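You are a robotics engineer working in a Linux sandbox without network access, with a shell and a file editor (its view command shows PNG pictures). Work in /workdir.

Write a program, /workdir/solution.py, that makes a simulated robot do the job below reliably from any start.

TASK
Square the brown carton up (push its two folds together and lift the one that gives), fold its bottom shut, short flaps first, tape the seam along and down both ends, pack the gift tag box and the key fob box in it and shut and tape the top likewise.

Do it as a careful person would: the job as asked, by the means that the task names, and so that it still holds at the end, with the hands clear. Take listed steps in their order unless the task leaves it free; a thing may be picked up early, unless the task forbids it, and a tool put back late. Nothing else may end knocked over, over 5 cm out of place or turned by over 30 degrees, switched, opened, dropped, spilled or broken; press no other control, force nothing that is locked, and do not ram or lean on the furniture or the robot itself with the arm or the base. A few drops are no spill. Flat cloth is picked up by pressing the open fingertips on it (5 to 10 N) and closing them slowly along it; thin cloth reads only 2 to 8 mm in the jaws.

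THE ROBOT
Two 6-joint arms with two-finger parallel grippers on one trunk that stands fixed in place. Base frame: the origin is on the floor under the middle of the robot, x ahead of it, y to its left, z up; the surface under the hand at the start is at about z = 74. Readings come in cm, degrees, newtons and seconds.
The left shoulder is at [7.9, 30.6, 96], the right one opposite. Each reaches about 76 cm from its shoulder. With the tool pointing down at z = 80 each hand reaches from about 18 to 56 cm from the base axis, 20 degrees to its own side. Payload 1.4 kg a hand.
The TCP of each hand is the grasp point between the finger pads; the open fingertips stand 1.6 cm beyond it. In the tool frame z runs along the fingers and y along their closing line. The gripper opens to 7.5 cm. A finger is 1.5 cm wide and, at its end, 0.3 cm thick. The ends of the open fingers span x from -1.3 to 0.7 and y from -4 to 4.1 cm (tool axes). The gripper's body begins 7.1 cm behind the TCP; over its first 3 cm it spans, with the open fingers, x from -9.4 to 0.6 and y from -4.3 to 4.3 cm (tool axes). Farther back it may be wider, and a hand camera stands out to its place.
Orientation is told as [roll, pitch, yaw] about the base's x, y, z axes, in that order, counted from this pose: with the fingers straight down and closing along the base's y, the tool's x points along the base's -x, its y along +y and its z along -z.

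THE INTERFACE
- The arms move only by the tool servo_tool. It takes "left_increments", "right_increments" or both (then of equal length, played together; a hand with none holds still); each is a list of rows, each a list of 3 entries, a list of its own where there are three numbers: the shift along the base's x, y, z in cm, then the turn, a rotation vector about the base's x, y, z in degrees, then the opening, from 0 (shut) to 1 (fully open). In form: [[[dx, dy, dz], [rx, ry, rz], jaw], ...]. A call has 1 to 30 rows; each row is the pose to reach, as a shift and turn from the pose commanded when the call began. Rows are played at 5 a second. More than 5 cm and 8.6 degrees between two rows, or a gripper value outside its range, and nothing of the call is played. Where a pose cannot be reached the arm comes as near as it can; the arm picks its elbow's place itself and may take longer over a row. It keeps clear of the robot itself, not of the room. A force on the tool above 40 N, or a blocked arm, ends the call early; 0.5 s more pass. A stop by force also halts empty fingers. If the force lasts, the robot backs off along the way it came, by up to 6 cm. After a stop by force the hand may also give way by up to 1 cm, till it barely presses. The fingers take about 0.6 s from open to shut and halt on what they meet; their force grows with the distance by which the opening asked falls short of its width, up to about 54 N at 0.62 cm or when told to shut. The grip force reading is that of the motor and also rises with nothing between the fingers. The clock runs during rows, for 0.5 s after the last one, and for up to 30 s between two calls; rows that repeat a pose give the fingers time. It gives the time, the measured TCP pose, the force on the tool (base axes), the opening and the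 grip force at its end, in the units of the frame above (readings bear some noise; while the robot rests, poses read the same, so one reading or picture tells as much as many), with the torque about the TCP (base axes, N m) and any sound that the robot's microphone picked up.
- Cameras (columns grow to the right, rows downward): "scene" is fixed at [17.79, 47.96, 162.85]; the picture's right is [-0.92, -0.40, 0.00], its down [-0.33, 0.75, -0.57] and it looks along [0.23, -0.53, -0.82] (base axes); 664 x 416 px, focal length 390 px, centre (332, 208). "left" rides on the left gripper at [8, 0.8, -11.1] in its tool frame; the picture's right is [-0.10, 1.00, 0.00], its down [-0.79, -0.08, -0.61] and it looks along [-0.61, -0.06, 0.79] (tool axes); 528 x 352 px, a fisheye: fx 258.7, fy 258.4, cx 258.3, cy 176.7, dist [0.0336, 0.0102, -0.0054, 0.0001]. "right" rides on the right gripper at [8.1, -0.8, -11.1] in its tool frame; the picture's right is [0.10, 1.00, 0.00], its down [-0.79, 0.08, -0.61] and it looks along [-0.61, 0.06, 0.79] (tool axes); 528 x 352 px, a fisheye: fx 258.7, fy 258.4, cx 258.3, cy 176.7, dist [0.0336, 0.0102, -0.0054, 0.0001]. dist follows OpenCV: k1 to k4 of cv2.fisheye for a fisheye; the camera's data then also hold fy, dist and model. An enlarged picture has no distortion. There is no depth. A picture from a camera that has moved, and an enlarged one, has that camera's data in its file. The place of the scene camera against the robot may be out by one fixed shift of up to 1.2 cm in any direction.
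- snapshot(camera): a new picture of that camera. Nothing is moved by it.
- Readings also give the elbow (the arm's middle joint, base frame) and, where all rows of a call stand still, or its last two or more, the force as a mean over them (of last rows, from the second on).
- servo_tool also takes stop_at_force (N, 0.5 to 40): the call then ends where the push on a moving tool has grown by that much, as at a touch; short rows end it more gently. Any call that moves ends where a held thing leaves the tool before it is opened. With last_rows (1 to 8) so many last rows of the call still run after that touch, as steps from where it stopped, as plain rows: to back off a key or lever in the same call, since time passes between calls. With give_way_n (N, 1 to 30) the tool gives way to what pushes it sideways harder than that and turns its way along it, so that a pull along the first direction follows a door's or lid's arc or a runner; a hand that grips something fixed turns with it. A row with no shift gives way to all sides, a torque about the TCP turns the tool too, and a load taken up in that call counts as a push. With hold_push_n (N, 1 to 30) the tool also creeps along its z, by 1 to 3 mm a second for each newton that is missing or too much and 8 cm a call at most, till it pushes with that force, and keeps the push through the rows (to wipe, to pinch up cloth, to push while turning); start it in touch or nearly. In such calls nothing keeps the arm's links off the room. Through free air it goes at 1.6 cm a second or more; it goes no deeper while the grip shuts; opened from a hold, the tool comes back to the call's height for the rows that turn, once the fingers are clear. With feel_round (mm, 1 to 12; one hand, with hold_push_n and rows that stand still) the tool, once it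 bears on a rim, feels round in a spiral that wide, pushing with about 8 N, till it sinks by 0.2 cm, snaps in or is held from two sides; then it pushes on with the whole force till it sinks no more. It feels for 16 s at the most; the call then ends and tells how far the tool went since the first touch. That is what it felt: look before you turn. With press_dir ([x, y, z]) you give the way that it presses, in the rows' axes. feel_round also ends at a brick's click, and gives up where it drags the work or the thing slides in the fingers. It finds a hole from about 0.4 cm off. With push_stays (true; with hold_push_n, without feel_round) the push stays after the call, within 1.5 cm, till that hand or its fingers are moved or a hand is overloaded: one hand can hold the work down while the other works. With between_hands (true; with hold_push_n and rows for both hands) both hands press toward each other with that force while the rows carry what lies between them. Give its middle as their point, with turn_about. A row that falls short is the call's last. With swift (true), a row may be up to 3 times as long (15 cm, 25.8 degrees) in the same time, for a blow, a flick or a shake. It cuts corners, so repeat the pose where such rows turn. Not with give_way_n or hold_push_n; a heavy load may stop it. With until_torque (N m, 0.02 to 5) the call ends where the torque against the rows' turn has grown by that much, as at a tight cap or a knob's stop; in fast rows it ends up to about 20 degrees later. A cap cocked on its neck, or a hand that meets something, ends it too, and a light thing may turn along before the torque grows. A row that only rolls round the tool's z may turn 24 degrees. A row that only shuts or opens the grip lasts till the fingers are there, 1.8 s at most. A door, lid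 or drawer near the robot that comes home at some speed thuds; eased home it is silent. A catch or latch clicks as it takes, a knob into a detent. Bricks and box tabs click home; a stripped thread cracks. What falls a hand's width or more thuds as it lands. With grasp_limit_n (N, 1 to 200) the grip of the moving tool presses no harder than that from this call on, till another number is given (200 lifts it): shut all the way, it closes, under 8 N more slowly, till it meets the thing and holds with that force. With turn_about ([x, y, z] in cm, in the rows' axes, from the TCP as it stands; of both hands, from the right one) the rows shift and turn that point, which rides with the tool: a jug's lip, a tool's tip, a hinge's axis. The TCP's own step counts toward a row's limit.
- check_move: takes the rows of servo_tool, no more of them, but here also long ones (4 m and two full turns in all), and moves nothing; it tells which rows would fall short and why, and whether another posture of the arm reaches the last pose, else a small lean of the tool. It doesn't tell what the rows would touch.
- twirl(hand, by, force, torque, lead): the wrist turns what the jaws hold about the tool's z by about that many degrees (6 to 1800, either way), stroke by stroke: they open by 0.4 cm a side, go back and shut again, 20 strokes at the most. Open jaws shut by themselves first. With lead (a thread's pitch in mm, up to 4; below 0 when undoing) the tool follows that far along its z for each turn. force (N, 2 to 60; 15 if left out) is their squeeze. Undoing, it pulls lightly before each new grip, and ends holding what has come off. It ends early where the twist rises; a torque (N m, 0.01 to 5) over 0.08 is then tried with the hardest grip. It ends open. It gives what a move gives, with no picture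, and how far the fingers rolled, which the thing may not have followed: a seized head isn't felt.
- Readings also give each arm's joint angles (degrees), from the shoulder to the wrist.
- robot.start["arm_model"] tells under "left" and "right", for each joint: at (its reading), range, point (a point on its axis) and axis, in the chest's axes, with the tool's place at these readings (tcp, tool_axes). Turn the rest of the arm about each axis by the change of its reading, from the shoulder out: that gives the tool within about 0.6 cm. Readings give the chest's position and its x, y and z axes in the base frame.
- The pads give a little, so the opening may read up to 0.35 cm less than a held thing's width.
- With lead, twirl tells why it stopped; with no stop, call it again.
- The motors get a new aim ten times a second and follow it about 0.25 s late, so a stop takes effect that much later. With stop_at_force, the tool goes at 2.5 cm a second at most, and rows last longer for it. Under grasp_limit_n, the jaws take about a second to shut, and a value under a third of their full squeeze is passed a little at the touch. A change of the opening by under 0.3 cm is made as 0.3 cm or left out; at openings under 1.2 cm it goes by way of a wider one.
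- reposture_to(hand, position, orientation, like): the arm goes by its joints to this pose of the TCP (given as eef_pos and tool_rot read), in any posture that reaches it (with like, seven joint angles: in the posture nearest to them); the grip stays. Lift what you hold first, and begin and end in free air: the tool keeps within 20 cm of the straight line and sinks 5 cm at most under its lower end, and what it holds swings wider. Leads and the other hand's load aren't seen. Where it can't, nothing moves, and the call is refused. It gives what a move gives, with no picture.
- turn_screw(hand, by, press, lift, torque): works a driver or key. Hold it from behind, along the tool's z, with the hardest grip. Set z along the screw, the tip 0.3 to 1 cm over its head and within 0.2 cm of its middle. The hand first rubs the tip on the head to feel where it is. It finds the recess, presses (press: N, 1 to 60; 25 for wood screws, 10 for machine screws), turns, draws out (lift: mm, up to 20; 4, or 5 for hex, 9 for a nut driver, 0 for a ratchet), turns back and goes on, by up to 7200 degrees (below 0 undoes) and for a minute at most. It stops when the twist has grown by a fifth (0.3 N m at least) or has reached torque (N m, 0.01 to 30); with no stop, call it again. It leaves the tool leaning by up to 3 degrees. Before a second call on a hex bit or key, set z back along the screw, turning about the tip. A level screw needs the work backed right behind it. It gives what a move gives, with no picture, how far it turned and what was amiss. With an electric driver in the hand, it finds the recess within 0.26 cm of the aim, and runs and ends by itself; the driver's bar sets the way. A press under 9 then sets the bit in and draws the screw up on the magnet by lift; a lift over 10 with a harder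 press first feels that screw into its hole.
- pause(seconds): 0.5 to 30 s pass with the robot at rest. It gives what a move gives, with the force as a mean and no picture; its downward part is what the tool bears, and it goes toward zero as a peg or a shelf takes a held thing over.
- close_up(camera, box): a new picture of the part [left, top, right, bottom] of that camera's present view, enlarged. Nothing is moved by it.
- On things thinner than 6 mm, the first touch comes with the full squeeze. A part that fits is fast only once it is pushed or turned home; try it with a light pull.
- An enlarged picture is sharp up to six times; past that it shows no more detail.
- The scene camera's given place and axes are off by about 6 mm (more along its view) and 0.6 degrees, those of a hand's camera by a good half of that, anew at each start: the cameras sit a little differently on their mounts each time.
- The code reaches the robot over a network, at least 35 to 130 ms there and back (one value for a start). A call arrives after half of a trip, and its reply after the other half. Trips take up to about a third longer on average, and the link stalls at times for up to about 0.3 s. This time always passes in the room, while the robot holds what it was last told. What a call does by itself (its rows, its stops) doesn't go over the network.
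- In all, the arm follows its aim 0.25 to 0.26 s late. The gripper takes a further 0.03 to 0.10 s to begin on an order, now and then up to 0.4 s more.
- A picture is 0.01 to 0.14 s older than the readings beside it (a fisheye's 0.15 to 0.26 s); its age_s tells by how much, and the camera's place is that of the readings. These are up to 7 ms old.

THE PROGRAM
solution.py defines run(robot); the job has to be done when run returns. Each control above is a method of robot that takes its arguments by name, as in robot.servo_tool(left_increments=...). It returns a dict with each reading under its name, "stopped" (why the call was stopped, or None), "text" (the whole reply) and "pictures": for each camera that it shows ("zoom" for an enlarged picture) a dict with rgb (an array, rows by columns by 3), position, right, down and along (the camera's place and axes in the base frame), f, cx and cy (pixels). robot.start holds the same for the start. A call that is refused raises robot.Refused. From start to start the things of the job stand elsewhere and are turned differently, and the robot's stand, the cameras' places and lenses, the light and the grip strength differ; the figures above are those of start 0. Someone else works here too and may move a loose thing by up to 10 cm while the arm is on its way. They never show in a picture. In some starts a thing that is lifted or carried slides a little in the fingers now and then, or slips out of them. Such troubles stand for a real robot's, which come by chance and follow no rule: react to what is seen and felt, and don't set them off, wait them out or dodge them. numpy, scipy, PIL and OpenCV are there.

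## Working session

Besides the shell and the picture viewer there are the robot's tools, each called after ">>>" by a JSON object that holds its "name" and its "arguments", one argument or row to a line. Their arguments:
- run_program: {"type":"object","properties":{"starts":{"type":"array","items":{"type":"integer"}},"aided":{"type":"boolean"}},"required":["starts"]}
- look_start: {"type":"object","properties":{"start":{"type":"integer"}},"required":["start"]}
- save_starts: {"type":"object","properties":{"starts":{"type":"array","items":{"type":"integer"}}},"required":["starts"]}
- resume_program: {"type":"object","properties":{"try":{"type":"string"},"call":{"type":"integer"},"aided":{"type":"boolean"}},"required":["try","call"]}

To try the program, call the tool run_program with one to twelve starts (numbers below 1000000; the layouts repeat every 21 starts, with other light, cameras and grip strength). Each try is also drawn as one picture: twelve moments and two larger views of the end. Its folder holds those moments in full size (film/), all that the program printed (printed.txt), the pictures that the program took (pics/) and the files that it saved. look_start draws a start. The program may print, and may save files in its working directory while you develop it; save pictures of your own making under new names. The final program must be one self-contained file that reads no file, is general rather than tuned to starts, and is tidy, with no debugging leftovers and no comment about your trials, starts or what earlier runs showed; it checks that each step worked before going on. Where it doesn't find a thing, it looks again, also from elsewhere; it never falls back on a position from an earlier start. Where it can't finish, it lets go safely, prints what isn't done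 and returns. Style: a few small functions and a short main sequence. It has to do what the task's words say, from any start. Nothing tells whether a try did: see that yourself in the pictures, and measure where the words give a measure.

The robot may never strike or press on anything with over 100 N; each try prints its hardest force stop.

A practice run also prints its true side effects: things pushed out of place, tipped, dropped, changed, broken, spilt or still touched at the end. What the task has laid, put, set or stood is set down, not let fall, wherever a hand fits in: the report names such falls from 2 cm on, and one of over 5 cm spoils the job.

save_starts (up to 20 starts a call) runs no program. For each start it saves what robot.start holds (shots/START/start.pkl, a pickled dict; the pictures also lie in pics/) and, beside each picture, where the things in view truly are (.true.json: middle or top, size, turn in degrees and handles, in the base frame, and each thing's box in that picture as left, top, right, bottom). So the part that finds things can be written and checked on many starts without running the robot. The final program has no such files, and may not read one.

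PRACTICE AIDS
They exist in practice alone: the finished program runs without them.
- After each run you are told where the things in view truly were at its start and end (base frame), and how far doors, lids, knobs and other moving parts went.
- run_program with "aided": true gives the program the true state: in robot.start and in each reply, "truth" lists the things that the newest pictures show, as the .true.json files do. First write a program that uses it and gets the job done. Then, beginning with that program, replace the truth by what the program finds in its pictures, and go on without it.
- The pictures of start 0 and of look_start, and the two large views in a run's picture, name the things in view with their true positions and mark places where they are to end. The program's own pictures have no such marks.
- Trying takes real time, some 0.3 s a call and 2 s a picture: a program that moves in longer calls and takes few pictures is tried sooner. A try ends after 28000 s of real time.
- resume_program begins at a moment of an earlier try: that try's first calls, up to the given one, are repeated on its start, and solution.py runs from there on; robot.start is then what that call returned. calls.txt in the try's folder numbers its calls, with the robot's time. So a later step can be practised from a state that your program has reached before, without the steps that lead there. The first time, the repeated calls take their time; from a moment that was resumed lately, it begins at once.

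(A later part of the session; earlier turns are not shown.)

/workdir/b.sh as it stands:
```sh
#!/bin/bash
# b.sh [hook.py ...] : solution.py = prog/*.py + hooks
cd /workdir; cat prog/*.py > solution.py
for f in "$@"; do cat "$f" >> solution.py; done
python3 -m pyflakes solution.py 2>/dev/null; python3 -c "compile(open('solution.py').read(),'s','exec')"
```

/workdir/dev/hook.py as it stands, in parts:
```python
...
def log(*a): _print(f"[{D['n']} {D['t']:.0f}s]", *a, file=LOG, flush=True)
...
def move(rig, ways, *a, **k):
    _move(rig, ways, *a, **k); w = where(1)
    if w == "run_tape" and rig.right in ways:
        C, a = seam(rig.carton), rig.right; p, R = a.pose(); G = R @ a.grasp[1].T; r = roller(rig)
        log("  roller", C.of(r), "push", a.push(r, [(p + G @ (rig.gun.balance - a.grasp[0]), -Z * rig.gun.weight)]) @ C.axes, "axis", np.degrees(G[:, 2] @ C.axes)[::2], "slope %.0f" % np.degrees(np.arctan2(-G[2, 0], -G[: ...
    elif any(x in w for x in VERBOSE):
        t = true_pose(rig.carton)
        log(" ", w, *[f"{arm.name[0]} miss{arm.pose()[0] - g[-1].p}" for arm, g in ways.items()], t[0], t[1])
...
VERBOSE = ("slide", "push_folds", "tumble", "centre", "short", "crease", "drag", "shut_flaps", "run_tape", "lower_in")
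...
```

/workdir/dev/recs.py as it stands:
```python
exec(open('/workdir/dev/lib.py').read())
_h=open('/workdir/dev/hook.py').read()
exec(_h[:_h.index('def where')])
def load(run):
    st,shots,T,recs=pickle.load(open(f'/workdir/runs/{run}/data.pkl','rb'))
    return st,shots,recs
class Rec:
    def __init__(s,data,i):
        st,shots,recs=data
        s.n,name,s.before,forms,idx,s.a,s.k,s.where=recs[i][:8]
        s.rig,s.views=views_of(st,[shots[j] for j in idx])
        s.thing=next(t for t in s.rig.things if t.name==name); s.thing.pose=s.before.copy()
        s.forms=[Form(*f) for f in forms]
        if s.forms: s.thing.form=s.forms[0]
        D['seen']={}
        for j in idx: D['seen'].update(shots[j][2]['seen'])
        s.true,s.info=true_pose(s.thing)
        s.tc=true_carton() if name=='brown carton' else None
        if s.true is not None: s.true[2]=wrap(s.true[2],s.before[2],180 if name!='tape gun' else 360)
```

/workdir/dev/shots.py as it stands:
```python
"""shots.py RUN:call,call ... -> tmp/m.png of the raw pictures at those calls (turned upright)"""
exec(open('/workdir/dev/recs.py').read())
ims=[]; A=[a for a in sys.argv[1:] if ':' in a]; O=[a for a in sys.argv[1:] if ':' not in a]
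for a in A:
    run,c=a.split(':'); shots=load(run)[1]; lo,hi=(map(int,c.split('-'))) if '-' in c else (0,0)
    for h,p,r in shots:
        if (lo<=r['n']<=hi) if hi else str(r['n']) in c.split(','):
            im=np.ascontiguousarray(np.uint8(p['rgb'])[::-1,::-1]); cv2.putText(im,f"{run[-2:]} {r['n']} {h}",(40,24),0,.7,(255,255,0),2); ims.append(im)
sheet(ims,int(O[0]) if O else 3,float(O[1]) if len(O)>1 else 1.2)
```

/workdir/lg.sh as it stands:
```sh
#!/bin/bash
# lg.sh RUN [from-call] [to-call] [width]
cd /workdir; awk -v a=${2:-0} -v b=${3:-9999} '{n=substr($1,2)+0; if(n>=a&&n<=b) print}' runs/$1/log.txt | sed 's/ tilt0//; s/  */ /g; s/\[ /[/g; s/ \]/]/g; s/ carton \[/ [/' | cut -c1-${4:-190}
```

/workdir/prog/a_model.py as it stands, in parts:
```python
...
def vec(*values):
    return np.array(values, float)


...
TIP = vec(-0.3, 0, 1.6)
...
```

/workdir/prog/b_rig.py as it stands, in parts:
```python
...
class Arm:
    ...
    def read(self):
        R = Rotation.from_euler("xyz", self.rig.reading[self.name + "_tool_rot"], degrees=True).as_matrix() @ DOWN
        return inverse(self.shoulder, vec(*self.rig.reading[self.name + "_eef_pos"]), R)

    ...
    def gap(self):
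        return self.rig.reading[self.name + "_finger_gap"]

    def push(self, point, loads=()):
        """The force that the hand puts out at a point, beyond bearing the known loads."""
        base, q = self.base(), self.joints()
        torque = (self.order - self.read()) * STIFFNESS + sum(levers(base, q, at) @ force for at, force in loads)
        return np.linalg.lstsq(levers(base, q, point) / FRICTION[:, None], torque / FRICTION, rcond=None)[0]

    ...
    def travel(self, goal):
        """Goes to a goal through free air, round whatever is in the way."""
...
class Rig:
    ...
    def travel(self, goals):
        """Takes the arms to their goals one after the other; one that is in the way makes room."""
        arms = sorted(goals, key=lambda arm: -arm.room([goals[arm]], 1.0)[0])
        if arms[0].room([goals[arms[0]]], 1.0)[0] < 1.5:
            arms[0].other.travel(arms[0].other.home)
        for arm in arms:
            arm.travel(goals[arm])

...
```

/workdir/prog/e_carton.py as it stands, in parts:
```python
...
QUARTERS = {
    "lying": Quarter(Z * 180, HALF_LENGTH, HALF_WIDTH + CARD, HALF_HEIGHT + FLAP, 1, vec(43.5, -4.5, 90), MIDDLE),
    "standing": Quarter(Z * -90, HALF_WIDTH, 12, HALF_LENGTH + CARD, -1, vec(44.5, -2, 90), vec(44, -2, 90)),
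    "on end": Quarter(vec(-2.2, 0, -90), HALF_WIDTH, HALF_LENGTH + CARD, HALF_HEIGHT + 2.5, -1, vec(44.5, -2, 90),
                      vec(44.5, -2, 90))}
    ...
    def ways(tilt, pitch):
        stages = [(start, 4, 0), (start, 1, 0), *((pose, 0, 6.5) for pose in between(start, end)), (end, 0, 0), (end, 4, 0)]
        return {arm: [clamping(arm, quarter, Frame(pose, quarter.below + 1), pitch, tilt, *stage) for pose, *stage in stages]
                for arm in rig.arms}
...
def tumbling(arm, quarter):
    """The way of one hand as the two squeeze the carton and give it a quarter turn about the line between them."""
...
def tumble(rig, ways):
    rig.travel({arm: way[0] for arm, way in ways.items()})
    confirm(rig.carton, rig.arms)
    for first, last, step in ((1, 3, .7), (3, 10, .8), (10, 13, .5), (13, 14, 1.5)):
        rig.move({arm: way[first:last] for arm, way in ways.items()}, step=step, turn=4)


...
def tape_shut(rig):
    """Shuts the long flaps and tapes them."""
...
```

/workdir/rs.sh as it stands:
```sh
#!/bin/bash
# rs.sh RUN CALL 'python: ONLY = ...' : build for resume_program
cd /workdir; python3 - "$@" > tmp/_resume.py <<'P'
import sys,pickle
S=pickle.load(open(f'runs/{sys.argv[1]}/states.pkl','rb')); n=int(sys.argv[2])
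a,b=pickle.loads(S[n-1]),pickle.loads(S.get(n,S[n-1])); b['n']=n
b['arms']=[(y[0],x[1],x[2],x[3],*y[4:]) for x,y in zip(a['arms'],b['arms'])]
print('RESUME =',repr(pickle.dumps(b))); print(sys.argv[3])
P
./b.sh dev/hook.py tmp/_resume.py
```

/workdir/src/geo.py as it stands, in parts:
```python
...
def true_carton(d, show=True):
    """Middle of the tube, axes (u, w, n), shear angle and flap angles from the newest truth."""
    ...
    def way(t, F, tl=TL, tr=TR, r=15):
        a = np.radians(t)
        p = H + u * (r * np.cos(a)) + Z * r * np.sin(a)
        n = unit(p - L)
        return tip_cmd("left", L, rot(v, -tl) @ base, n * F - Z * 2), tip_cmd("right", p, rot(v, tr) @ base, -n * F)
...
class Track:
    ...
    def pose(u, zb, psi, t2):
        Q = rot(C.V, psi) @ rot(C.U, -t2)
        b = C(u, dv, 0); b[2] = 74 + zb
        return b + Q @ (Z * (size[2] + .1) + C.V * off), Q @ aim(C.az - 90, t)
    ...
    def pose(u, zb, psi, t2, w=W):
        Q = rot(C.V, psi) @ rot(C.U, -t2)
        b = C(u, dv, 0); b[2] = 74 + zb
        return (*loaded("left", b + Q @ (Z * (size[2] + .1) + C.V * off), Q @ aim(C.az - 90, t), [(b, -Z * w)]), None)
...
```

```bash
cd /workdir; ls runs | tail -2; cat > sm.sh <<'E'
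#!/bin/bash
# sm.sh RUN : the notable lines of a log
cd /workdir; ./lg.sh $1 0 9999 ${2:-170} | grep -E "=====|Trouble|NOT FOUND|STOP|REFUSED|MOVED|calib|find<(square|turn_to|fold_flaps|tape_shut|place|lay_out)|heard: [^r]|heard: .*[^p]$|Done|Not done|out of reach" | grep -v "find<tape_shut.* gun"
E
chmod +x sm.sh; ./sm.sh 094_start6; echo; ./sm.sh 094_start20
```

```text
094_start20
094_start6
[0 0s] ===== finding the things
[34 42s] calib 0.94 L[-0.2 0.8 1.5 0.5 -2. -0.2 -0.1 -0.1 -0.1] R[-1. -0.1 0.1 -2.1 0.4 1.5 0.1 0.1 -0.1] [51.4 -19. -90.7] err [0.2 -0.3 -0.7] z74.6 th2 
[43 54s] ===== making room
[81 130s] find<lay_out #8 233/0.89 d1.7 [43.4 -10. -90.1] err [0.2 -0. -1.1] z74.6 th2 
[125 198s] calib 0.94 L[-0.1 0.6 0.9 1.2 -2. -0.4 -0.1 0.1 -0.1] R[-0.2 0.4 -0.1 -2.2 0.5 2.3 0.1 -0.1 0.] [43.2 -10.2 -89.6] err [0.1 -0.3 -0.6] z74.6 th2 
[141 230s] ===== squaring the carton up
[169 292s] find<square_up #13 236/0.75 d1.8 ly90,0,0,0 [43.2 -2.8 -92.] err [0.2 -0.1 -1.2] z81.9 th91 
[169 292s] ===== folding the bottom shut
[185 329s] find<turn_to #15 200/0.71 d1.5 ly96,0,0,0 [43.9 -0.4 88.2] err [0.3 -0.1 -0.8] z81.8 th84 
[198 351s] find<turn_to #17 293/0.85 d1.6 ly111,0,0,0 [44.8 -4. 94.] err [0.1 -0.2 -0.8] z81.4 th69 
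[211 375s] find<turn_to #19 223/0.69 d0.8 ly112,0,0,0 [43.2 -3.8 86.2] err [0.2 -0.1 -0.5] z81.3 th68 
[227 409s] find<turn_to #21 206/0.72 d1.7 ly88,0,0,0 [44.2 -1.2 90.5] err [0.2 -0.4 -0.5] z81.9 th90 
[240 431s] find<turn_to #23 273/0.81 d1.9 ly111,0,0,0 [45. -3.8 93.5] err [0.2 -0.2 -1.2] z81.3 th69 
[256 463s] find<turn_to #25 183/0.61 d1.2 ly92,0,0,0 [41.3 -1. 91.9] err [0.2 -0.3 -0.7] z81.9 th87 
[256 463s] Trouble: it didn't work to turn the carton
[273 502s] Not done: folding the bottom shut, taping the bottom, packing the boxes, folding the top shut, taping the top

[0 0s] ===== finding the things
[34 42s] calib 0.93 L[0. 0.8 -0. -4.2 0. -2. -0. 0.2 -0.2] R[-0.2 0.1 0.2 2.5 -0.2 -1.5 0. -0.2 0.2] [50.6 -12. -66.3] err [0.1 0. -0.8] z74.6 th2 
[43 54s] ===== making room
[45 60s] Trouble: no hand can move the gift tag box
[49 67s] Not done: making room, squaring the carton up, folding the bottom shut, taping the bottom, packing the boxes, folding the top shut, taping the top
```

```bash
cd /workdir; ./lg.sh 094_start6 169 260 170; ./lg.sh 094_start20 0 50 170; python3 dev/shots.py 094_start6:175,182,185,191,198,211,217,224,246 3 1.1
```

```text
[169 292s] find<square_up #13 236/0.75 d1.8 ly90,0,0,0 [43.2 -2.8 -92.] err [0.2 -0.1 -1.2] z81.9 th91 
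[169 292s] ===== folding the bottom shut
[175 308s] confirm<tumble #14 243/0.69 d0.6 ly95,0,0,0 [42.8 -3.2 -87.9] err [-0.2 -0.5 2.9] z81.9 th91 
[176 312s] tumble l miss[0. -0.2 0.4] r miss[-0.2 0.2 0.2] [43.6 -2.6 -91.4] z81.9 th90 
[177 318s] tumble l miss[0.5 -0.2 1.5] r miss[0.3 0.1 1.4] [43.1 -0.7 -89.1] z87.2 tilt37 th88 FT7
[178 321s] tumble l miss[-0. -0.2 0.2] r miss[-0. 0.1 0.] [43.6 -0.3 -91.] z81.8 th84 
[179 322s] tumble l miss[0. -0.2 -0.1] r miss[-0.1 0.1 0.] [43.6 -0.3 -91.] z81.8 th84 
[185 329s] find<turn_to #15 200/0.71 d1.5 ly96,0,0,0 [43.9 -0.4 88.2] err [0.3 -0.1 -0.8] z81.8 th84 
[191 338s] confirm<centre #16 223/0.57 d0.2 ly96,0,0,0 [43.7 -0.3 94.6] err [0.1 -0.1 5.5] z81.8 th84 
[192 345s] centre l miss[-0.2 -0.1 -0.2] r miss[-0. -0.1 0.] [44.7 -3.8 -85.1] z81.4 th69 
[198 351s] find<turn_to #17 293/0.85 d1.6 ly111,0,0,0 [44.8 -4. 94.] err [0.1 -0.2 -0.8] z81.4 th69 
[204 361s] confirm<centre #18 257/0.70 d0.2 ly110,0,0,0 [44.7 -4. 94.8] err [0. -0.2 -0.1] z81.4 th69 
[205 367s] centre l miss[-0.1 -0.2 0.] r miss[0.1 0.2 0.2] [43. -3.7 -93.3] z81.3 th68 
[211 375s] find<turn_to #19 223/0.69 d0.8 ly112,0,0,0 [43.2 -3.8 86.2] err [0.2 -0.1 -0.5] z81.3 th68 
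[217 388s] confirm<tumble #20 163/0.56 d0.5 ly109,0,0,0 [42.8 -4.2 88.4] err [-0.2 -0.4 1.7] z81.3 th68 
[218 392s] tumble l miss[-0.2 -0.2 0.2] r miss[-0.1 0.2 0.7] [43.1 -3.6 -93.7] z81.9 th90 
[219 398s] tumble l miss[0.1 -0.1 0.4] r miss[-0. 0.2 0.3] [43.5 -0.7 -89.5] z84.1 tilt8 th91 
[220 401s] tumble l miss[0. -0. 0.2] r miss[-0. 0.2 -0.1] [44. -0.8 -89.] z81.9 th90 
[221 402s] tumble l miss[-0.1 -0.2 0.2] r miss[-0.1 0.1 -0.] [44. -0.8 -89.] z81.9 th90 
[227 409s] find<turn_to #21 206/0.72 d1.7 ly88,0,0,0 [44.2 -1.2 90.5] err [0.2 -0.4 -0.5] z81.9 th90 
[233 418s] confirm<centre #22 227/0.54 d0.3 ly91,0,0,0 [43.9 -1. 92.9] err [-0.1 -0.2 1.9] z81.9 th90 
[234 425s] centre l miss[-0. -0.1 -0.2] r miss[-0. -0. 0.] [44.9 -3.6 -85.3] z81.3 th69 
[240 431s] find<turn_to #23 273/0.81 d1.9 ly111,0,0,0 [45. -3.8 93.5] err [0.2 -0.2 -1.2] z81.3 th69 
[246 442s] confirm<tumble #24 174/0.57 d0.3 ly108,0,0,0 [44.8 -4. 95.9] err [-0.1 -0.4 1.2] z81.3 th69 
[247 446s] tumble l miss[-0. -0.1 0.4] r miss[-0.1 0.1 0.6] [45. -3.6 -85.5] z81.9 th89 
[248 452s] tumble l miss[0.6 -0.3 1.4] r miss[0.6 0.1 1.4] [42.6 -0.8 -88.6] z87.8 tilt44 th88 FT8
[249 455s] tumble l miss[0. -0.1 0.2] r miss[-0. 0.1 0.1] [41.1 -0.7 -87.4] z81.9 th87 
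[250 456s] tumble l miss[0.1 -0.1 0.3] r miss[-0.1 0.1 0.] [41.1 -0.7 -87.4] z81.9 th87 
[256 463s] find<turn_to #25 183/0.61 d1.2 ly92,0,0,0 [41.3 -1. 91.9] err [0.2 -0.3 -0.7] z81.9 th87 
[256 463s] Trouble: it didn't work to turn the carton
[0 0s] ===== finding the things
[34 42s] calib 0.93 L[0. 0.8 -0. -4.2 0. -2. -0. 0.2 -0.2] R[-0.2 0.1 0.2 2.5 -0.2 -1.5 0. -0.2 0.2] [50.6 -12. -66.3] err [0.1 0. -0.8] z74.6 th2 
[37 48s] find<find_things #0 65/0.76 d4.2 gun [46.3 -50.4 0.6] err [-0.1 -0.3 0.6] 
[40 51s] find<find_things #1 48/0.89 d4.1 tag [64. 12.3 97.7] err [0.5 0. -0.3] z77.7
[43 54s] find<find_things #2 62/1.00 d2.1 fob [55.7 25.3 88.5] err [0.3 0.5 -2.5] z77.0
[43 54s] ===== making room
[45 60s] Trouble: no hand can move the gift tag box
[49 67s] Not done: making room, squaring the carton up, folding the bottom shut, taping the bottom, packing the boxes, folding the top shut, taping the top
```

View /workdir/runs/094_start6/film.png

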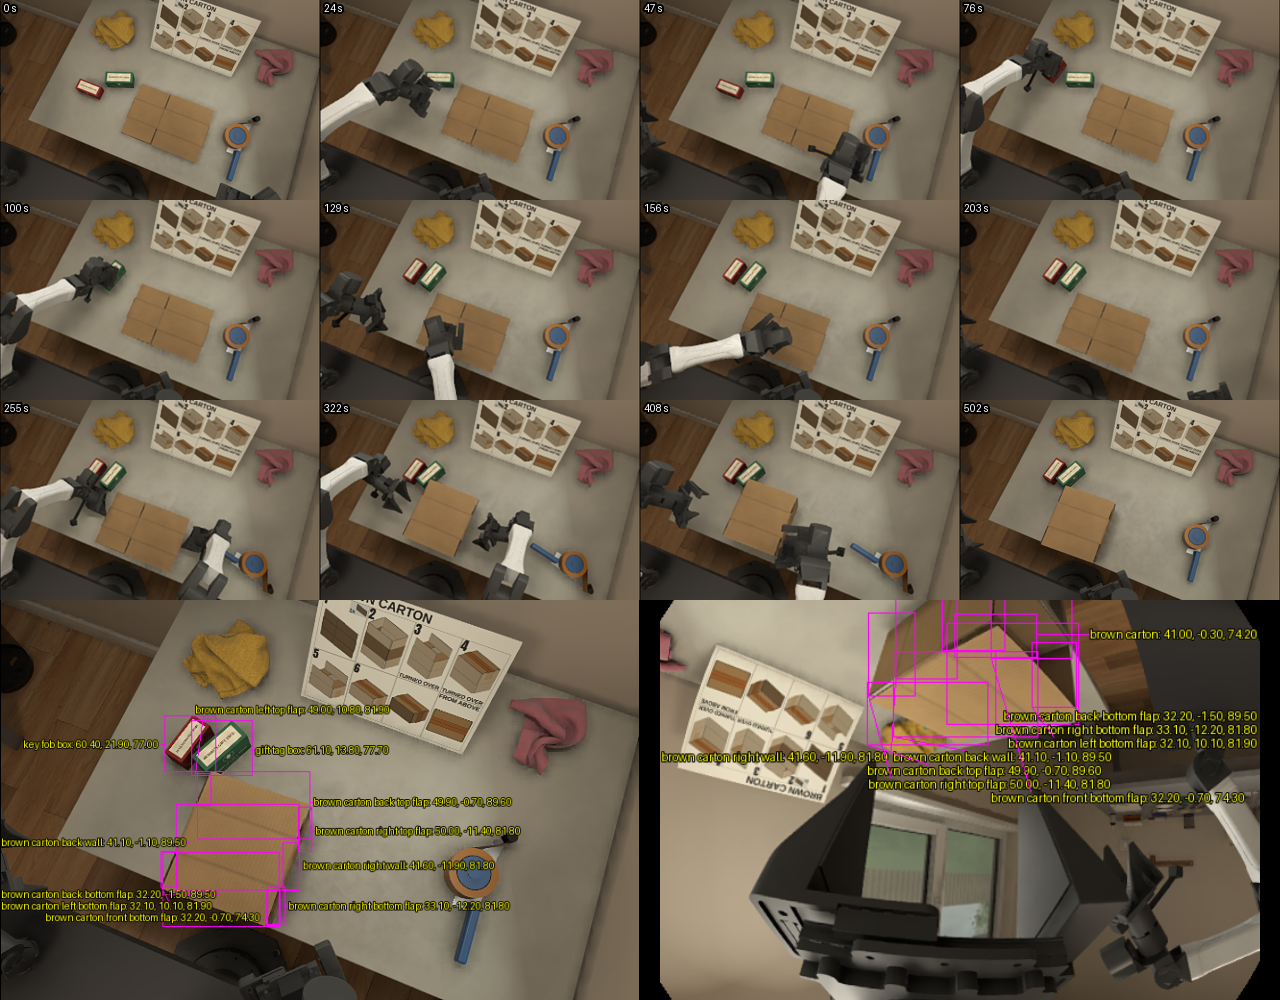

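```bash
cd /workdir; cat > tmp/x1.py <<'E'
def tips(rig, tag):
    c, A, th, fl = true_carton(); out = []
    for a in rig.arms:
        p, R = a.pose(); g = a.gap() / 2
        P = [(p + R @ vec(0, s * g, 1.6) - c) @ A for s in (1, -1)]
        z = R[:, 2] @ A
        out.append(f"{a.name[0]} {P[0]}{P[1]} z{np.degrees(np.arcsin(z[1:]))} F{a.push(p + R @ TIP)}")
    log(tag, c, "rot %.0f" % np.degrees(np.arctan2(-A[2, 1], A[0, 1])), "th%.0f" % th, *out)
def _t(rig):
    q = QUARTERS["lying"]; ways = {arm: tumbling(arm, q) for arm in rig.arms}
    rig.travel({arm: way[0] for arm, way in ways.items()})
    for i in range(1, 14):
        rig.move({arm: way[i:i + 1] for arm, way in ways.items()}, step=.7, turn=4); tips(rig, i)
        if i in (2, 4, 6): rig.robot.close_up(camera="scene", box=[200, 120, 440, 300])
ONLY = [("t", _t)]; VERBOSE = (); tidy_up = lambda rig: 0
E
./rs.sh 094_start6 175 "$(cat tmp/x1.py)"; grep -n "SHORT\|def clamp" -A12 src/geo.py | sed -n 1,40p | cut -c1-160
```

```text
413:def clamp(mid, half, cone, ang, gap=0.0, F=0.0, jaw=0.6):
414-    out = {}
415-    for h, s in (("left", 1), ("right", -1)):
416-        a = np.radians(ang)
417-        R = rot(Y, cone) @ tool_axes(vec(np.sin(a), -s * np.cos(a), 0), x=vec(np.cos(a), s * np.sin(a), 0))
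418-        tip = mid + Y * s * (half + gap)
419-        out[h] = (*loaded(h, tip - R @ vec(-0.6 if ang < 30 else .6, 0, 1.6), R, [(tip, Y * s * F)]), jaw)
420-    return out
421-
422-
423-def both(d, ws, **kw):
424-    return d.path({h: [w[h] for w in ws] for h in ws[0]}, **kw)
425-
```

>>> {"name": "resume_program", "arguments": {
  "try": "094_start6",
  "call": 175,
  "aided": true
}}

```text
start 6: the program ran to its end; ended at 329 s after 18 calls; force stops 0; side effects: none; picture: runs/095_start6/film.png
truly, at the start (base frame, cm): brown carton middle [51.2, -11.2, 74.2], turned -90.0 degrees; gift tag box middle [60.7, 9.0, 77.7], turned -160.0 degrees; brown carton inside top [46.7, -11.2, 81.8], turned -90.0 degrees; key fob box middle [51.6, 20.3, 77.0], turned -180.0 degrees; brown carton back bottom flap middle [42.3, -26.2, 75.1], turned to 0.0 degrees (shut 90.0, open 0.0); blue tape gun middle [52.2, -50.2, 76.9], turned 0.0 degrees; brown carton back wall middle [51.2, -26.2, 75.1], turned to 178.0 degrees (shut 90.0, open 0.0)
truly, at the end (base frame, cm): brown carton middle [34.5, -0.9, 86.6], turned -91.0 degrees; gift tag box middle [61.1, 13.8, 77.7], turned -114.0 degrees; brown carton inside top [42.1, -1.1, 91.1], turned -91.0 degrees; key fob box middle [60.4, 21.9, 77.0], turned -101.0 degrees; brown carton right wall middle [41.9, -12.1, 86.6], turned to 91.2 degrees (shut 90.0, open 0.0); brown carton left wall middle [42.4, 10.3, 86.6], turned to 91.2 degrees (shut 90.0, open 0.0); brown carton right bottom flap middle [41.9, -12.1, 95.1], turned to -0.0 degrees (shut 90.0, open 0.0); brown carton left bottom flap middle [42.4, 10.3, 95.1], turned to 0.0 degrees (shut 90.0, open 0.0); brown carton right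 top flap middle [41.9, -12.1, 78.2], turned to -0.0 degrees (shut 90.0, open 0.0); brown carton left top flap middle [42.4, 10.2, 78.2], turned to 1.3 degrees (shut 90.0, open 0.0); brown carton back wall middle [49.8, -0.9, 86.6], turned to 88.8 degrees (shut 90.0, open 0.0); brown carton back bottom flap middle [49.8, -0.9, 95.5], turned to 0.0 degrees (shut 90.0, open 0.0); brown carton back top flap middle [49.9, -0.9, 77.8], turned to -0.5 degrees (shut 90.0, open 0.0); brown carton front bottom flap middle [34.5, -0.9, 95.5], turned to 0.1 degrees (shut 90.0, open 0.0); brown carton front top flap middle [34.5, -0.9, 77.8], turned to 0.4 degrees (shut 90.0, open 0.0); blue tape gun middle [46.9, -55.6, 76.9], turned -101.0 degrees
truly, parts that move: brown carton back bottom flap turns from 90 (shut) to 0 (open) degrees: 0 at the start, 0 to 0 on the way, 0 at the end; brown carton back wall turns from 90 (shut) to 0 (open) degrees: 178 at the start, 45 to 178 on the way, 88.8 at the end; brown carton front bottom flap turns from 90 (shut) to 0 (open) degrees: 0 at the start, 0 to 0.1 on the way, 0.1 at the end; brown carton left bottom flap turns from 90 (shut) to 0 (open) degrees: 0 at the start, 0 to 0 on the way, 0 at the end; brown carton left wall turns from 90 (shut) to 0 (open) degrees: 2 at the start, 2 to 135 on the way, 91.2 at the end; brown carton left top flap turns from 90 (shut) to 0 (open) degrees: 0 at the start, 0 to 3.2 on the way, 1.3 at the end; brown carton front top flap turns from 90 (shut) to 0 (open) degrees: 0 at the start, 0 to 0.4 on the way, 0.4 at the end; brown carton back top flap turns from 90 (shut) to 0 (open) degrees: 0 at the start, -0.7 to 0 on the way, -0.5 at the end
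[193] Done.
```

```bash
cd /workdir; ./lg.sh 095_start6 0 9999 250
```

```text
[175 0s] ===== t
[178 312s] 1 [42.9 -2.7 81.9] rot -0 th91 l [-12.8 1.8 2.2][-12.6 -2.2 -2.7] z[17.1 -11.4] F[-0.1 -0.1 0.4] r [13.6 -0.4 -2.8][13.5 2.7 2.7] z[13.1 -8.8] F[0.3 0.6 0.3]
[179 314s] 2 [43.2 -3. 81.9] rot -0 th92 l [-11.2 1.1 2.6][-11.1 -2.8 -2.4] z[12.1 -8.] F[1.6 -8.6 -1.] r [11.5 -1.2 -2.6][11.4 1.9 2.9] z[8.3 -5.8] F[1.7 8.5 -0.4]
[181 315s] 3 [43.1 -3. 82.5] rot 1 th91 l [-11.2 1.2 2.5][-11.1 -2.8 -2.5] z[12.1 -8.5] F[1.1 -6.1 0.2] r [11.6 -1.1 -2.6][11.4 1.9 3.] z[8.7 -5.9] F[1.5 6. 0.7]
[182 316s] 4 [42.9 -2.7 85.2] rot 16 th92 l [-11.2 1.2 2.5][-11.1 -2.7 -2.6] z[12.7 -8.1] F[-0.3 -4.5 0.1] r [11.6 -1. -2.4][11.5 1.9 3.1] z[9.4 -6.1] F[-0.8 5. 0.]
[184 318s] 5 [42.6 -2.3 87.4] rot 31 th92 l [-11.2 1.3 2.4][-11. -2.6 -2.6] z[12.8 -7.7] F[-0.2 -4.2 0.8] r [11.6 -1.1 -2.4][11.4 1.9 3.2] z[9.3 -6.9] F[-0.2 5.1 0.3]
[185 320s] 6 [42.4 -1.9 89.] rot 44 th93 l [-11.3 1.5 2.4][-11.1 -2.5 -2.7] z[13.2 -8.] F[-0. -4.8 0.9] r [11.6 -1.1 -2.3][11.3 1.9 3.3] z[8.8 -7.1] F[0.4 5.7 -0.3]
[187 321s] 7 [42.3 -1.6 89.4] rot 59 th93 l [-11.3 1.5 2.4][-11. -2.4 -2.7] z[13.1 -7.3] F[-0.7 -4.2 0.9] r [11.6 -1.1 -2.3][11.4 1.8 3.2] z[9.9 -7.5] F[-0.3 4.9 0.5]
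[188 323s] 8 [42.1 -1.3 88.9] rot 73 th92 l [-11.2 1.6 2.4][-11.1 -2.4 -2.6] z[12.4 -8.4] F[0.4 -4.8 0.7] r [11.6 -1.2 -2.3][11.4 1.8 3.2] z[10.2 -7.] F[0.2 5.9 -0.1]
[189 324s] 9 [42. -1. 87.3] rot 87 th92 l [-11.2 1.5 2.4][-11. -2.4 -2.7] z[11.7 -7.2] F[-0. -4.2 0.6] r [11.7 -1.3 -2.4][11.4 1.7 3.2] z[10.6 -8.3] F[0.7 6.5 -0.5]
[190 325s] 10 [42.2 -1. 86.6] rot 90 th91 l [-11.1 1.7 2.4][-11.1 -2. -2.9] z[10.5 -6.4] F[0.3 -5.4 -0.7] r [11.6 -1. -2.5][11.5 1.7 3.2] z[12.4 -6.9] F[-0. 6.1 -0.1]
[191 326s] 11 [42.2 -0.9 86.6] rot 90 th91 l [-11.4 2.2 2.5][-11.3 -1.5 -2.8] z[10.9 -6.7] F[0.5 -0.5 -0.6] r [11.9 -0.7 -2.5][11.8 2. 3.2] z[12.5 -6.9] F[0.2 1.1 -0.2]
[192 328s] 12 [42.2 -0.9 86.6] rot 90 th91 l [-12.4 2.2 2.4][-12.3 -1.5 -2.8] z[13.4 -7.9] F[-0.3 0.5 0.2] r [12.6 -0.8 -2.5][12.4 1.9 3.2] z[14.6 -8.] F[-0.2 -0.8 0.2]
[193 329s] 13 [42.2 -0.9 86.6] rot 90 th91 l [-15.5 2.2 2.3][-15.4 -1.5 -2.9] z[20.7 -13.] F[-0.1 0.4 0.2] r [15.7 -0.9 -2.4][15.6 1.7 3.3] z[22.8 -11.5] F[-0.2 -0.3 0.1]
[193 329s] Done.
```

```bash
cd /workdir; python3 - <<'E'
s=open('tmp/x1.py').read()
a=s.index('    for i in range(1, 14)'); b=s.index('ONLY')
s=s[:a]+'''    for first, last, step in ((1, 3, .7), (3, 6, .8), (6, 10, .8), (10, 13, .5)):
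        rig.move({arm: way[first:last] for arm, way in ways.items()}, step=step, turn=4); tips(rig, last - 1)
'''+s[b:]
open('tmp/x2.py','w').write(s)
E
./rs.sh 094_start6 175 "$(cat tmp/x2.py)"
```

```text
(no output)
```

>>> {"name": "resume_program", "arguments": {
  "try": "094_start6",
  "call": 175,
  "aided": true
}}

```text
start 6: the program ran to its end; ended at 322 s after 6 calls; force stops 0; side effects: none; picture: runs/096_start6/film.png
truly, at the start (base frame, cm): brown carton middle [51.2, -11.2, 74.2], turned -90.0 degrees; gift tag box middle [60.7, 9.0, 77.7], turned -160.0 degrees; brown carton inside top [46.7, -11.2, 81.8], turned -90.0 degrees; key fob box middle [51.6, 20.3, 77.0], turned -180.0 degrees; brown carton back bottom flap middle [42.3, -26.2, 75.1], turned to 0.0 degrees (shut 90.0, open 0.0); blue tape gun middle [52.2, -50.2, 76.9], turned 0.0 degrees; brown carton back wall middle [51.2, -26.2, 75.1], turned to 178.0 degrees (shut 90.0, open 0.0)
truly, at the end (base frame, cm): brown carton middle [34.5, -0.9, 86.6], turned -91.0 degrees; gift tag box middle [61.1, 13.8, 77.7], turned -114.0 degrees; brown carton inside top [42.1, -1.1, 91.1], turned -91.0 degrees; key fob box middle [60.4, 21.9, 77.0], turned -101.0 degrees; brown carton right wall middle [41.9, -12.1, 86.6], turned to 91.3 degrees (shut 90.0, open 0.0); brown carton left wall middle [42.4, 10.3, 86.6], turned to 91.3 degrees (shut 90.0, open 0.0); brown carton left bottom flap middle [42.4, 10.3, 95.1], turned to 0.0 degrees (shut 90.0, open 0.0); brown carton right top flap middle [41.9, -12.1, 78.2], turned to -0.0 degrees (shut 90.0, open 0.0); brown carton right bottom flap middle [41.9, -12.1, 95.1], turned to -0.0 degrees (shut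 90.0, open 0.0); brown carton left top flap middle [42.4, 10.2, 78.2], turned to 1.3 degrees (shut 90.0, open 0.0); brown carton back wall middle [49.8, -0.9, 86.6], turned to 88.7 degrees (shut 90.0, open 0.0); brown carton back bottom flap middle [49.8, -0.9, 95.5], turned to 0.0 degrees (shut 90.0, open 0.0); brown carton back top flap middle [49.8, -0.9, 77.8], turned to -0.1 degrees (shut 90.0, open 0.0); brown carton front top flap middle [34.5, -0.9, 77.8], turned to 1.0 degrees (shut 90.0, open 0.0); brown carton front bottom flap middle [34.5, -0.9, 95.5], turned to 0.1 degrees (shut 90.0, open 0.0); blue tape gun middle [46.9, -55.6, 76.9], turned -101.0 degrees
truly, parts that move: brown carton back bottom flap turns from 90 (shut) to 0 (open) degrees: 0 at the start, 0 to 0 on the way, 0 at the end; brown carton back wall turns from 90 (shut) to 0 (open) degrees: 178 at the start, 87.9 to 178 on the way, 88.7 at the end; brown carton right wall turns from 90 (shut) to 0 (open) degrees: 90.7 at the start, 90.7 to 92.1 on the way, 91.3 at the end; brown carton left wall turns from 90 (shut) to 0 (open) degrees: 90.7 at the start, 90.7 to 92.1 on the way, 91.3 at the end; brown carton left top flap turns from 90 (shut) to 0 (open) degrees: 1.3 at the start, 1.3 to 1.3 on the way, 1.3 at the end; brown carton right top flap turns from 90 (shut) to 0 (open) degrees: -0 at the start, -0 to -0 on the way, -0 at the end; brown carton right bottom flap turns from 90 (shut) to 0 (open) degrees: -0 at the start, -0 to -0 on the way, -0 at the end; brown carton left bottom flap turns from 90 (shut) to 0 (open) degrees: 0 at the start, 0 to 0 on the way, 0 at the end
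[181] Done.
```

```bash
cd /workdir; ./lg.sh 096_start6 0 9999 250
```

```text
[175 0s] ===== t
[178 313s] 2 [43.3 -3. 81.9] rot -0 th92 l [-11.2 1.3 2.5][-11. -2.7 -2.4] z[12.3 -7.8] F[1. -8.1 -1.3] r [11.6 -1.2 -2.6][11.4 1.9 2.9] z[8.5 -6.1] F[1.5 8. 0.1]
[179 316s] 5 [42.6 -2.3 87.4] rot 30 th92 l [-11.2 1.5 2.4][-11. -2.4 -2.6] z[13. -8.2] F[-0.3 -3.8 1.4] r [11.6 -1. -2.4][11.4 1.9 3.1] z[9. -6.7] F[0.4 5.7 -0.]
[180 319s] 9 [42. -0.9 87.4] rot 84 th92 l [-11.2 1.7 2.4][-11.1 -2.5 -2.5] z[10.7 -7.8] F[-0.2 -4.8 0.1] r [11.6 -1.5 -2.3][11.4 1.7 3.1] z[10.9 -7.8] F[-0.2 5.6 0.1]
[181 322s] 12 [42.1 -0.9 86.6] rot 90 th91 l [-12.4 2. 2.4][-12.3 -1.6 -2.8] z[13.2 -8.] F[-0.1 0.1 -0.3] r [12.5 -0.9 -2.5][12.4 1.8 3.1] z[14.7 -8.3] F[0.2 -0.6 0.]
[181 322s] Done.
```

```bash
cd /workdir; python3 - <<'E'
s=open('tmp/x2.py').read()
s=s.replace("(3, 6, .8), (6, 10, .8)","(3, 10, .8)").replace('    q = QUARTERS','    rig.carton.pose = vec(43.2, -2.8, -92)\n    q = QUARTERS').replace("    rig.travel({arm: way[0] for arm, way in ways.items()})\n","")
open('tmp/x3.py','w').write(s)
E
./rs.sh 094_start6 175 "$(cat tmp/x3.py)"
```

```text
(no output)
```

>>> {"name": "resume_program", "arguments": {
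  "try": "094_start6",
  "call": 175,
  "aided": true
}}

```text
start 6: the program ran to its end; ended at 320 s after 3 calls; force stops 0; side effects: none; picture: runs/097_start6/film.png
truly, at the start (base frame, cm): brown carton middle [51.2, -11.2, 74.2], turned -90.0 degrees; gift tag box middle [60.7, 9.0, 77.7], turned -160.0 degrees; brown carton inside top [46.7, -11.2, 81.8], turned -90.0 degrees; key fob box middle [51.6, 20.3, 77.0], turned -180.0 degrees; brown carton back bottom flap middle [42.3, -26.2, 75.1], turned to 0.0 degrees (shut 90.0, open 0.0); blue tape gun middle [52.2, -50.2, 76.9], turned 0.0 degrees; brown carton back wall middle [51.2, -26.2, 75.1], turned to 178.0 degrees (shut 90.0, open 0.0)
truly, at the end (base frame, cm): brown carton middle [44.3, 0.6, 74.2], turned -90.0 degrees; gift tag box middle [61.1, 13.8, 77.7], turned -114.0 degrees; key fob box middle [60.4, 21.9, 77.0], turned -101.0 degrees; brown carton left wall middle [44.3, 11.0, 81.8], turned to 83.7 degrees (shut 90.0, open 0.0); brown carton right wall middle [44.3, -11.4, 81.8], turned to 83.7 degrees (shut 90.0, open 0.0); brown carton left bottom flap middle [35.8, 11.0, 81.8], turned to 0.0 degrees (shut 90.0, open 0.0); brown carton right bottom flap middle [35.8, -11.3, 81.8], turned to 1.5 degrees (shut 90.0, open 0.0); brown carton left top flap middle [52.8, 10.9, 81.8], turned to 1.2 degrees (shut 90.0, open 0.0); brown carton right top flap middle [52.8, -11.4, 81.8], turned to -0.2 degrees (shut 90.0, open 0.0); brown carton back wall middle [44.3, -1.0, 89.5], turned to 96.3 degrees (shut 90.0, open 0.0); brown carton back bottom flap middle [35.4, -1.1, 89.5], turned to 0.0 degrees (shut 90.0, open 0.0); brown carton back top flap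 middle [53.2, -1.0, 89.5], turned to -0.6 degrees (shut 90.0, open 0.0); brown carton front bottom flap middle [35.4, 0.6, 74.2], turned to 0.1 degrees (shut 90.0, open 0.0); brown carton front top flap middle [53.2, 0.6, 74.3], turned to 1.3 degrees (shut 90.0, open 0.0); blue tape gun middle [46.9, -55.6, 76.9], turned -101.0 degrees
truly, parts that move: brown carton back bottom flap turns from 90 (shut) to 0 (open) degrees: 0 at the start, 0 to 0 on the way, 0 at the end; brown carton back wall turns from 90 (shut) to 0 (open) degrees: 178 at the start, 89.3 to 178 on the way, 96.3 at the end; brown carton right wall turns from 90 (shut) to 0 (open) degrees: 90.7 at the start, 83.7 to 90.7 on the way, 83.7 at the end; brown carton left wall turns from 90 (shut) to 0 (open) degrees: 90.7 at the start, 83.7 to 90.7 on the way, 83.7 at the end; brown carton left top flap turns from 90 (shut) to 0 (open) degrees: 1.3 at the start, 1.2 to 1.3 on the way, 1.2 at the end; brown carton right top flap turns from 90 (shut) to 0 (open) degrees: -0 at the start, -0.2 to -0 on the way, -0.2 at the end; brown carton right bottom flap turns from 90 (shut) to 0 (open) degrees: -0 at the start, -0 to 1.5 on the way, 1.5 at the end; brown carton left bottom flap turns from 90 (shut) to 0 (open) degrees: 0 at the start, 0 to 0 on the way, 0 at the end
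[178] Done.
```

```bash
cd /workdir; ./lg.sh 097_start6 0 9999 250; ls runs/097_start6; cat runs/097_start6/calls.txt | tail -5
```

```text
[175 0s] ===== t
[176 311s] 2 [43.6 -2.6 81.9] rot -0 th90 l [-11.1 1.7 2.8][-11.1 -1.4 -2.8] z[10.7 -6.] F[-0.2 -7. -0.8] r [11.5 -1.4 -2.9][11.5 1.1 2.9] z[12.2 -5.2] F[0.7 7.3 -0.6]
[177 317s] 9 [43.5 -0.5 85.] rot 19 th84 l [-10.8 1.3 2.4][-10.8 -5. 3.] z[-1.7 -12.3] F[-0.3 -6.1 -1.4] r [11.8 -5.5 2.3][11.8 0.8 2.1] z[-0.1 -11.8] F[0.3 5.7 -1.2]
[178 320s] 12 [44.3 -0.2 81.8] rot -0 th84 l [-11.5 0.9 3.1][-11.6 -4.9 5.8] z[-7.2 -14.8] F[0.4 0.2 -0.3] r [13.3 -5. 5.5][13.3 1. 3.3] z[-5.8 -15.1] F[0.6 0.7 -0.9]
[178 320s] Done.
calls.txt
data.pkl
film
film.png
log.txt
pics
printed.txt
solution.py
states.pkl
174 308.1 s pause
175 308.2 s snapshot
176 311.1 s servo_tool
177 317.4 s servo_tool
178 320.0 s servo_tool
```

```bash
cd /workdir; python3 - <<'E'
s=open('tmp/x3.py').read()
s=s.replace("(3, 10, .8), (10, 13, .5)","(3, 5, .8), (5, 6, .8), (6, 7, .8), (7, 8, .8), (8, 9, .8), (9, 10, .8)")
open('tmp/x4.py','w').write(s)
E
./rs.sh 094_start6 175 "$(cat tmp/x4.py)"
```

```text
(no output)
```

>>> {"name": "resume_program", "arguments": {
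  "try": "094_start6",
  "call": 175,
  "aided": true
}}

```text
start 6: the program ran to its end; ended at 320 s after 7 calls; force stops 0; side effects: carton right is still touched; carton left is still touched; carton right bottom is still touched; picture: runs/098_start6/film.png
truly, at the start (base frame, cm): brown carton middle [51.2, -11.2, 74.2], turned -90.0 degrees; gift tag box middle [60.7, 9.0, 77.7], turned -160.0 degrees; brown carton inside top [46.7, -11.2, 81.8], turned -90.0 degrees; key fob box middle [51.6, 20.3, 77.0], turned -180.0 degrees; brown carton back bottom flap middle [42.3, -26.2, 75.1], turned to 0.0 degrees (shut 90.0, open 0.0); blue tape gun middle [52.2, -50.2, 76.9], turned 0.0 degrees; brown carton back wall middle [51.2, -26.2, 75.1], turned to 178.0 degrees (shut 90.0, open 0.0)
truly, at the end (base frame, cm): brown carton middle [41.1, 0.6, 77.9], turned -89.0 degrees; gift tag box middle [61.1, 13.8, 77.7], turned -114.0 degrees; key fob box middle [60.4, 21.9, 77.0], turned -101.0 degrees; brown carton right wall middle [43.8, -11.6, 85.3], turned to 80.6 degrees (shut 90.0, open 0.0); brown carton left wall middle [43.4, 10.7, 84.9], turned to 80.6 degrees (shut 90.0, open 0.0); brown carton right bottom flap middle [35.8, -11.7, 88.1], turned to 1.2 degrees (shut 90.0, open 0.0); brown carton left bottom flap middle [35.3, 10.6, 87.7], turned to 0.0 degrees (shut 90.0, open 0.0); brown carton left top flap middle [51.4, 10.7, 82.1], turned to 1.3 degrees (shut 90.0, open 0.0); brown carton right top flap middle [51.8, -11.5, 82.5], turned to -0.1 degrees (shut 90.0, open 0.0); brown carton back wall middle [46.1, -1.5, 92.3], turned to 99.4 degrees (shut 90.0, open 0.0); brown carton back bottom flap middle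 [37.7, -1.6, 95.2], turned to 0.0 degrees (shut 90.0, open 0.0); brown carton front bottom flap middle [32.7, 0.4, 80.8], turned to 0.1 degrees (shut 90.0, open 0.0); brown carton back top flap middle [54.5, -1.4, 89.4], turned to -0.6 degrees (shut 90.0, open 0.0); brown carton front top flap middle [49.6, 0.7, 75.3], turned to 4.6 degrees (shut 90.0, open 0.0)
truly, parts that move: brown carton back bottom flap turns from 90 (shut) to 0 (open) degrees: 0 at the start, 0 to 0 on the way, 0 at the end; brown carton back wall turns from 90 (shut) to 0 (open) degrees: 178 at the start, 89.3 to 178 on the way, 99.4 at the end; brown carton right wall turns from 90 (shut) to 0 (open) degrees: 90.7 at the start, 80.6 to 90.7 on the way, 80.6 at the end; brown carton left wall turns from 90 (shut) to 0 (open) degrees: 90.7 at the start, 80.6 to 90.7 on the way, 80.6 at the end; brown carton left top flap turns from 90 (shut) to 0 (open) degrees: 1.3 at the start, 1.3 to 1.3 on the way, 1.3 at the end; brown carton right top flap turns from 90 (shut) to 0 (open) degrees: -0 at the start, -0.1 to -0 on the way, -0.1 at the end; brown carton right bottom flap turns from 90 (shut) to 0 (open) degrees: -0 at the start, -0 to 1.2 on the way, 1.2 at the end; brown carton left bottom flap turns from 90 (shut) to 0 (open) degrees: 0 at the start, 0 to 0 on the way, 0 at the end
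[182] Done.
```

```bash
cd /workdir; ./lg.sh 098_start6 0 9999 250
```

```text
[175 0s] ===== t
[176 311s] 2 [43.6 -2.6 81.9] rot -0 th90 l [-11.1 1.7 2.8][-11.1 -1.3 -2.8] z[10.5 -6.1] F[-0.1 -7. -0.6] r [11.5 -1.5 -3.][11.5 1. 2.8] z[12.2 -5.3] F[1.1 7.6 -0.2]
[177 313s] 4 [43.2 -2.3 85.5] rot 15 th90 l [-11. 1.8 2.8][-11.1 -1.3 -2.8] z[11. -7.] F[-0.2 -4.4 1.5] r [11.5 -1.4 -2.8][11.6 1.2 2.9] z[12.3 -5.2] F[0.7 5.5 0.3]
[178 314s] 5 [43.1 -2. 87.4] rot 24 th89 l [-11.1 1.9 2.6][-11.2 -1.8 -2.6] z[10.4 -8.4] F[-0.3 -4.3 1.5] r [11.5 -2. -2.5][11.6 1.2 3.] z[11.7 -6.3] F[0.8 5.6 0.2]
[179 316s] 6 [43.5 -1.6 88.] rot 21 th88 l [-11. 1.7 2.5][-11.2 -3.2 -1.5] z[7.5 -11.8] F[0. -4.8 1.1] r [11.5 -3.6 -1.5][11.6 1. 2.8] z[9.7 -8.8] F[0.2 5. 0.2]
[180 317s] 7 [43.7 -1.2 87.8] rot 19 th87 l [-10.9 1.7 2.5][-11.1 -4.2 0.1] z[3.6 -13.8] F[0.7 -5.8 0.7] r [11.5 -4.8 -0.2][11.7 0.8 2.7] z[7.3 -11.2] F[0.6 5.5 0.]
[181 319s] 8 [43.4 -0.9 86.5] rot 25 th86 l [-10.9 1.5 2.5][-11.1 -4.6 0.9] z[2. -14.2] F[-0.7 -4.3 1.1] r [11.6 -5.3 0.7][11.8 0.7 2.8] z[5.7 -11.9] F[-0. 5. 0.1]
[182 320s] 9 [43.6 -0.5 85.1] rot 19 th81 l [-10.6 1.3 2.4][-10.7 -5.1 2.9] z[-2.4 -13.9] F[-0.2 -5.4 -0.9] r [11.9 -5.6 1.6][11.9 0.7 1.4] z[0. -11.6] F[0.6 5.7 -0.5]
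[182 320s] Done.
```

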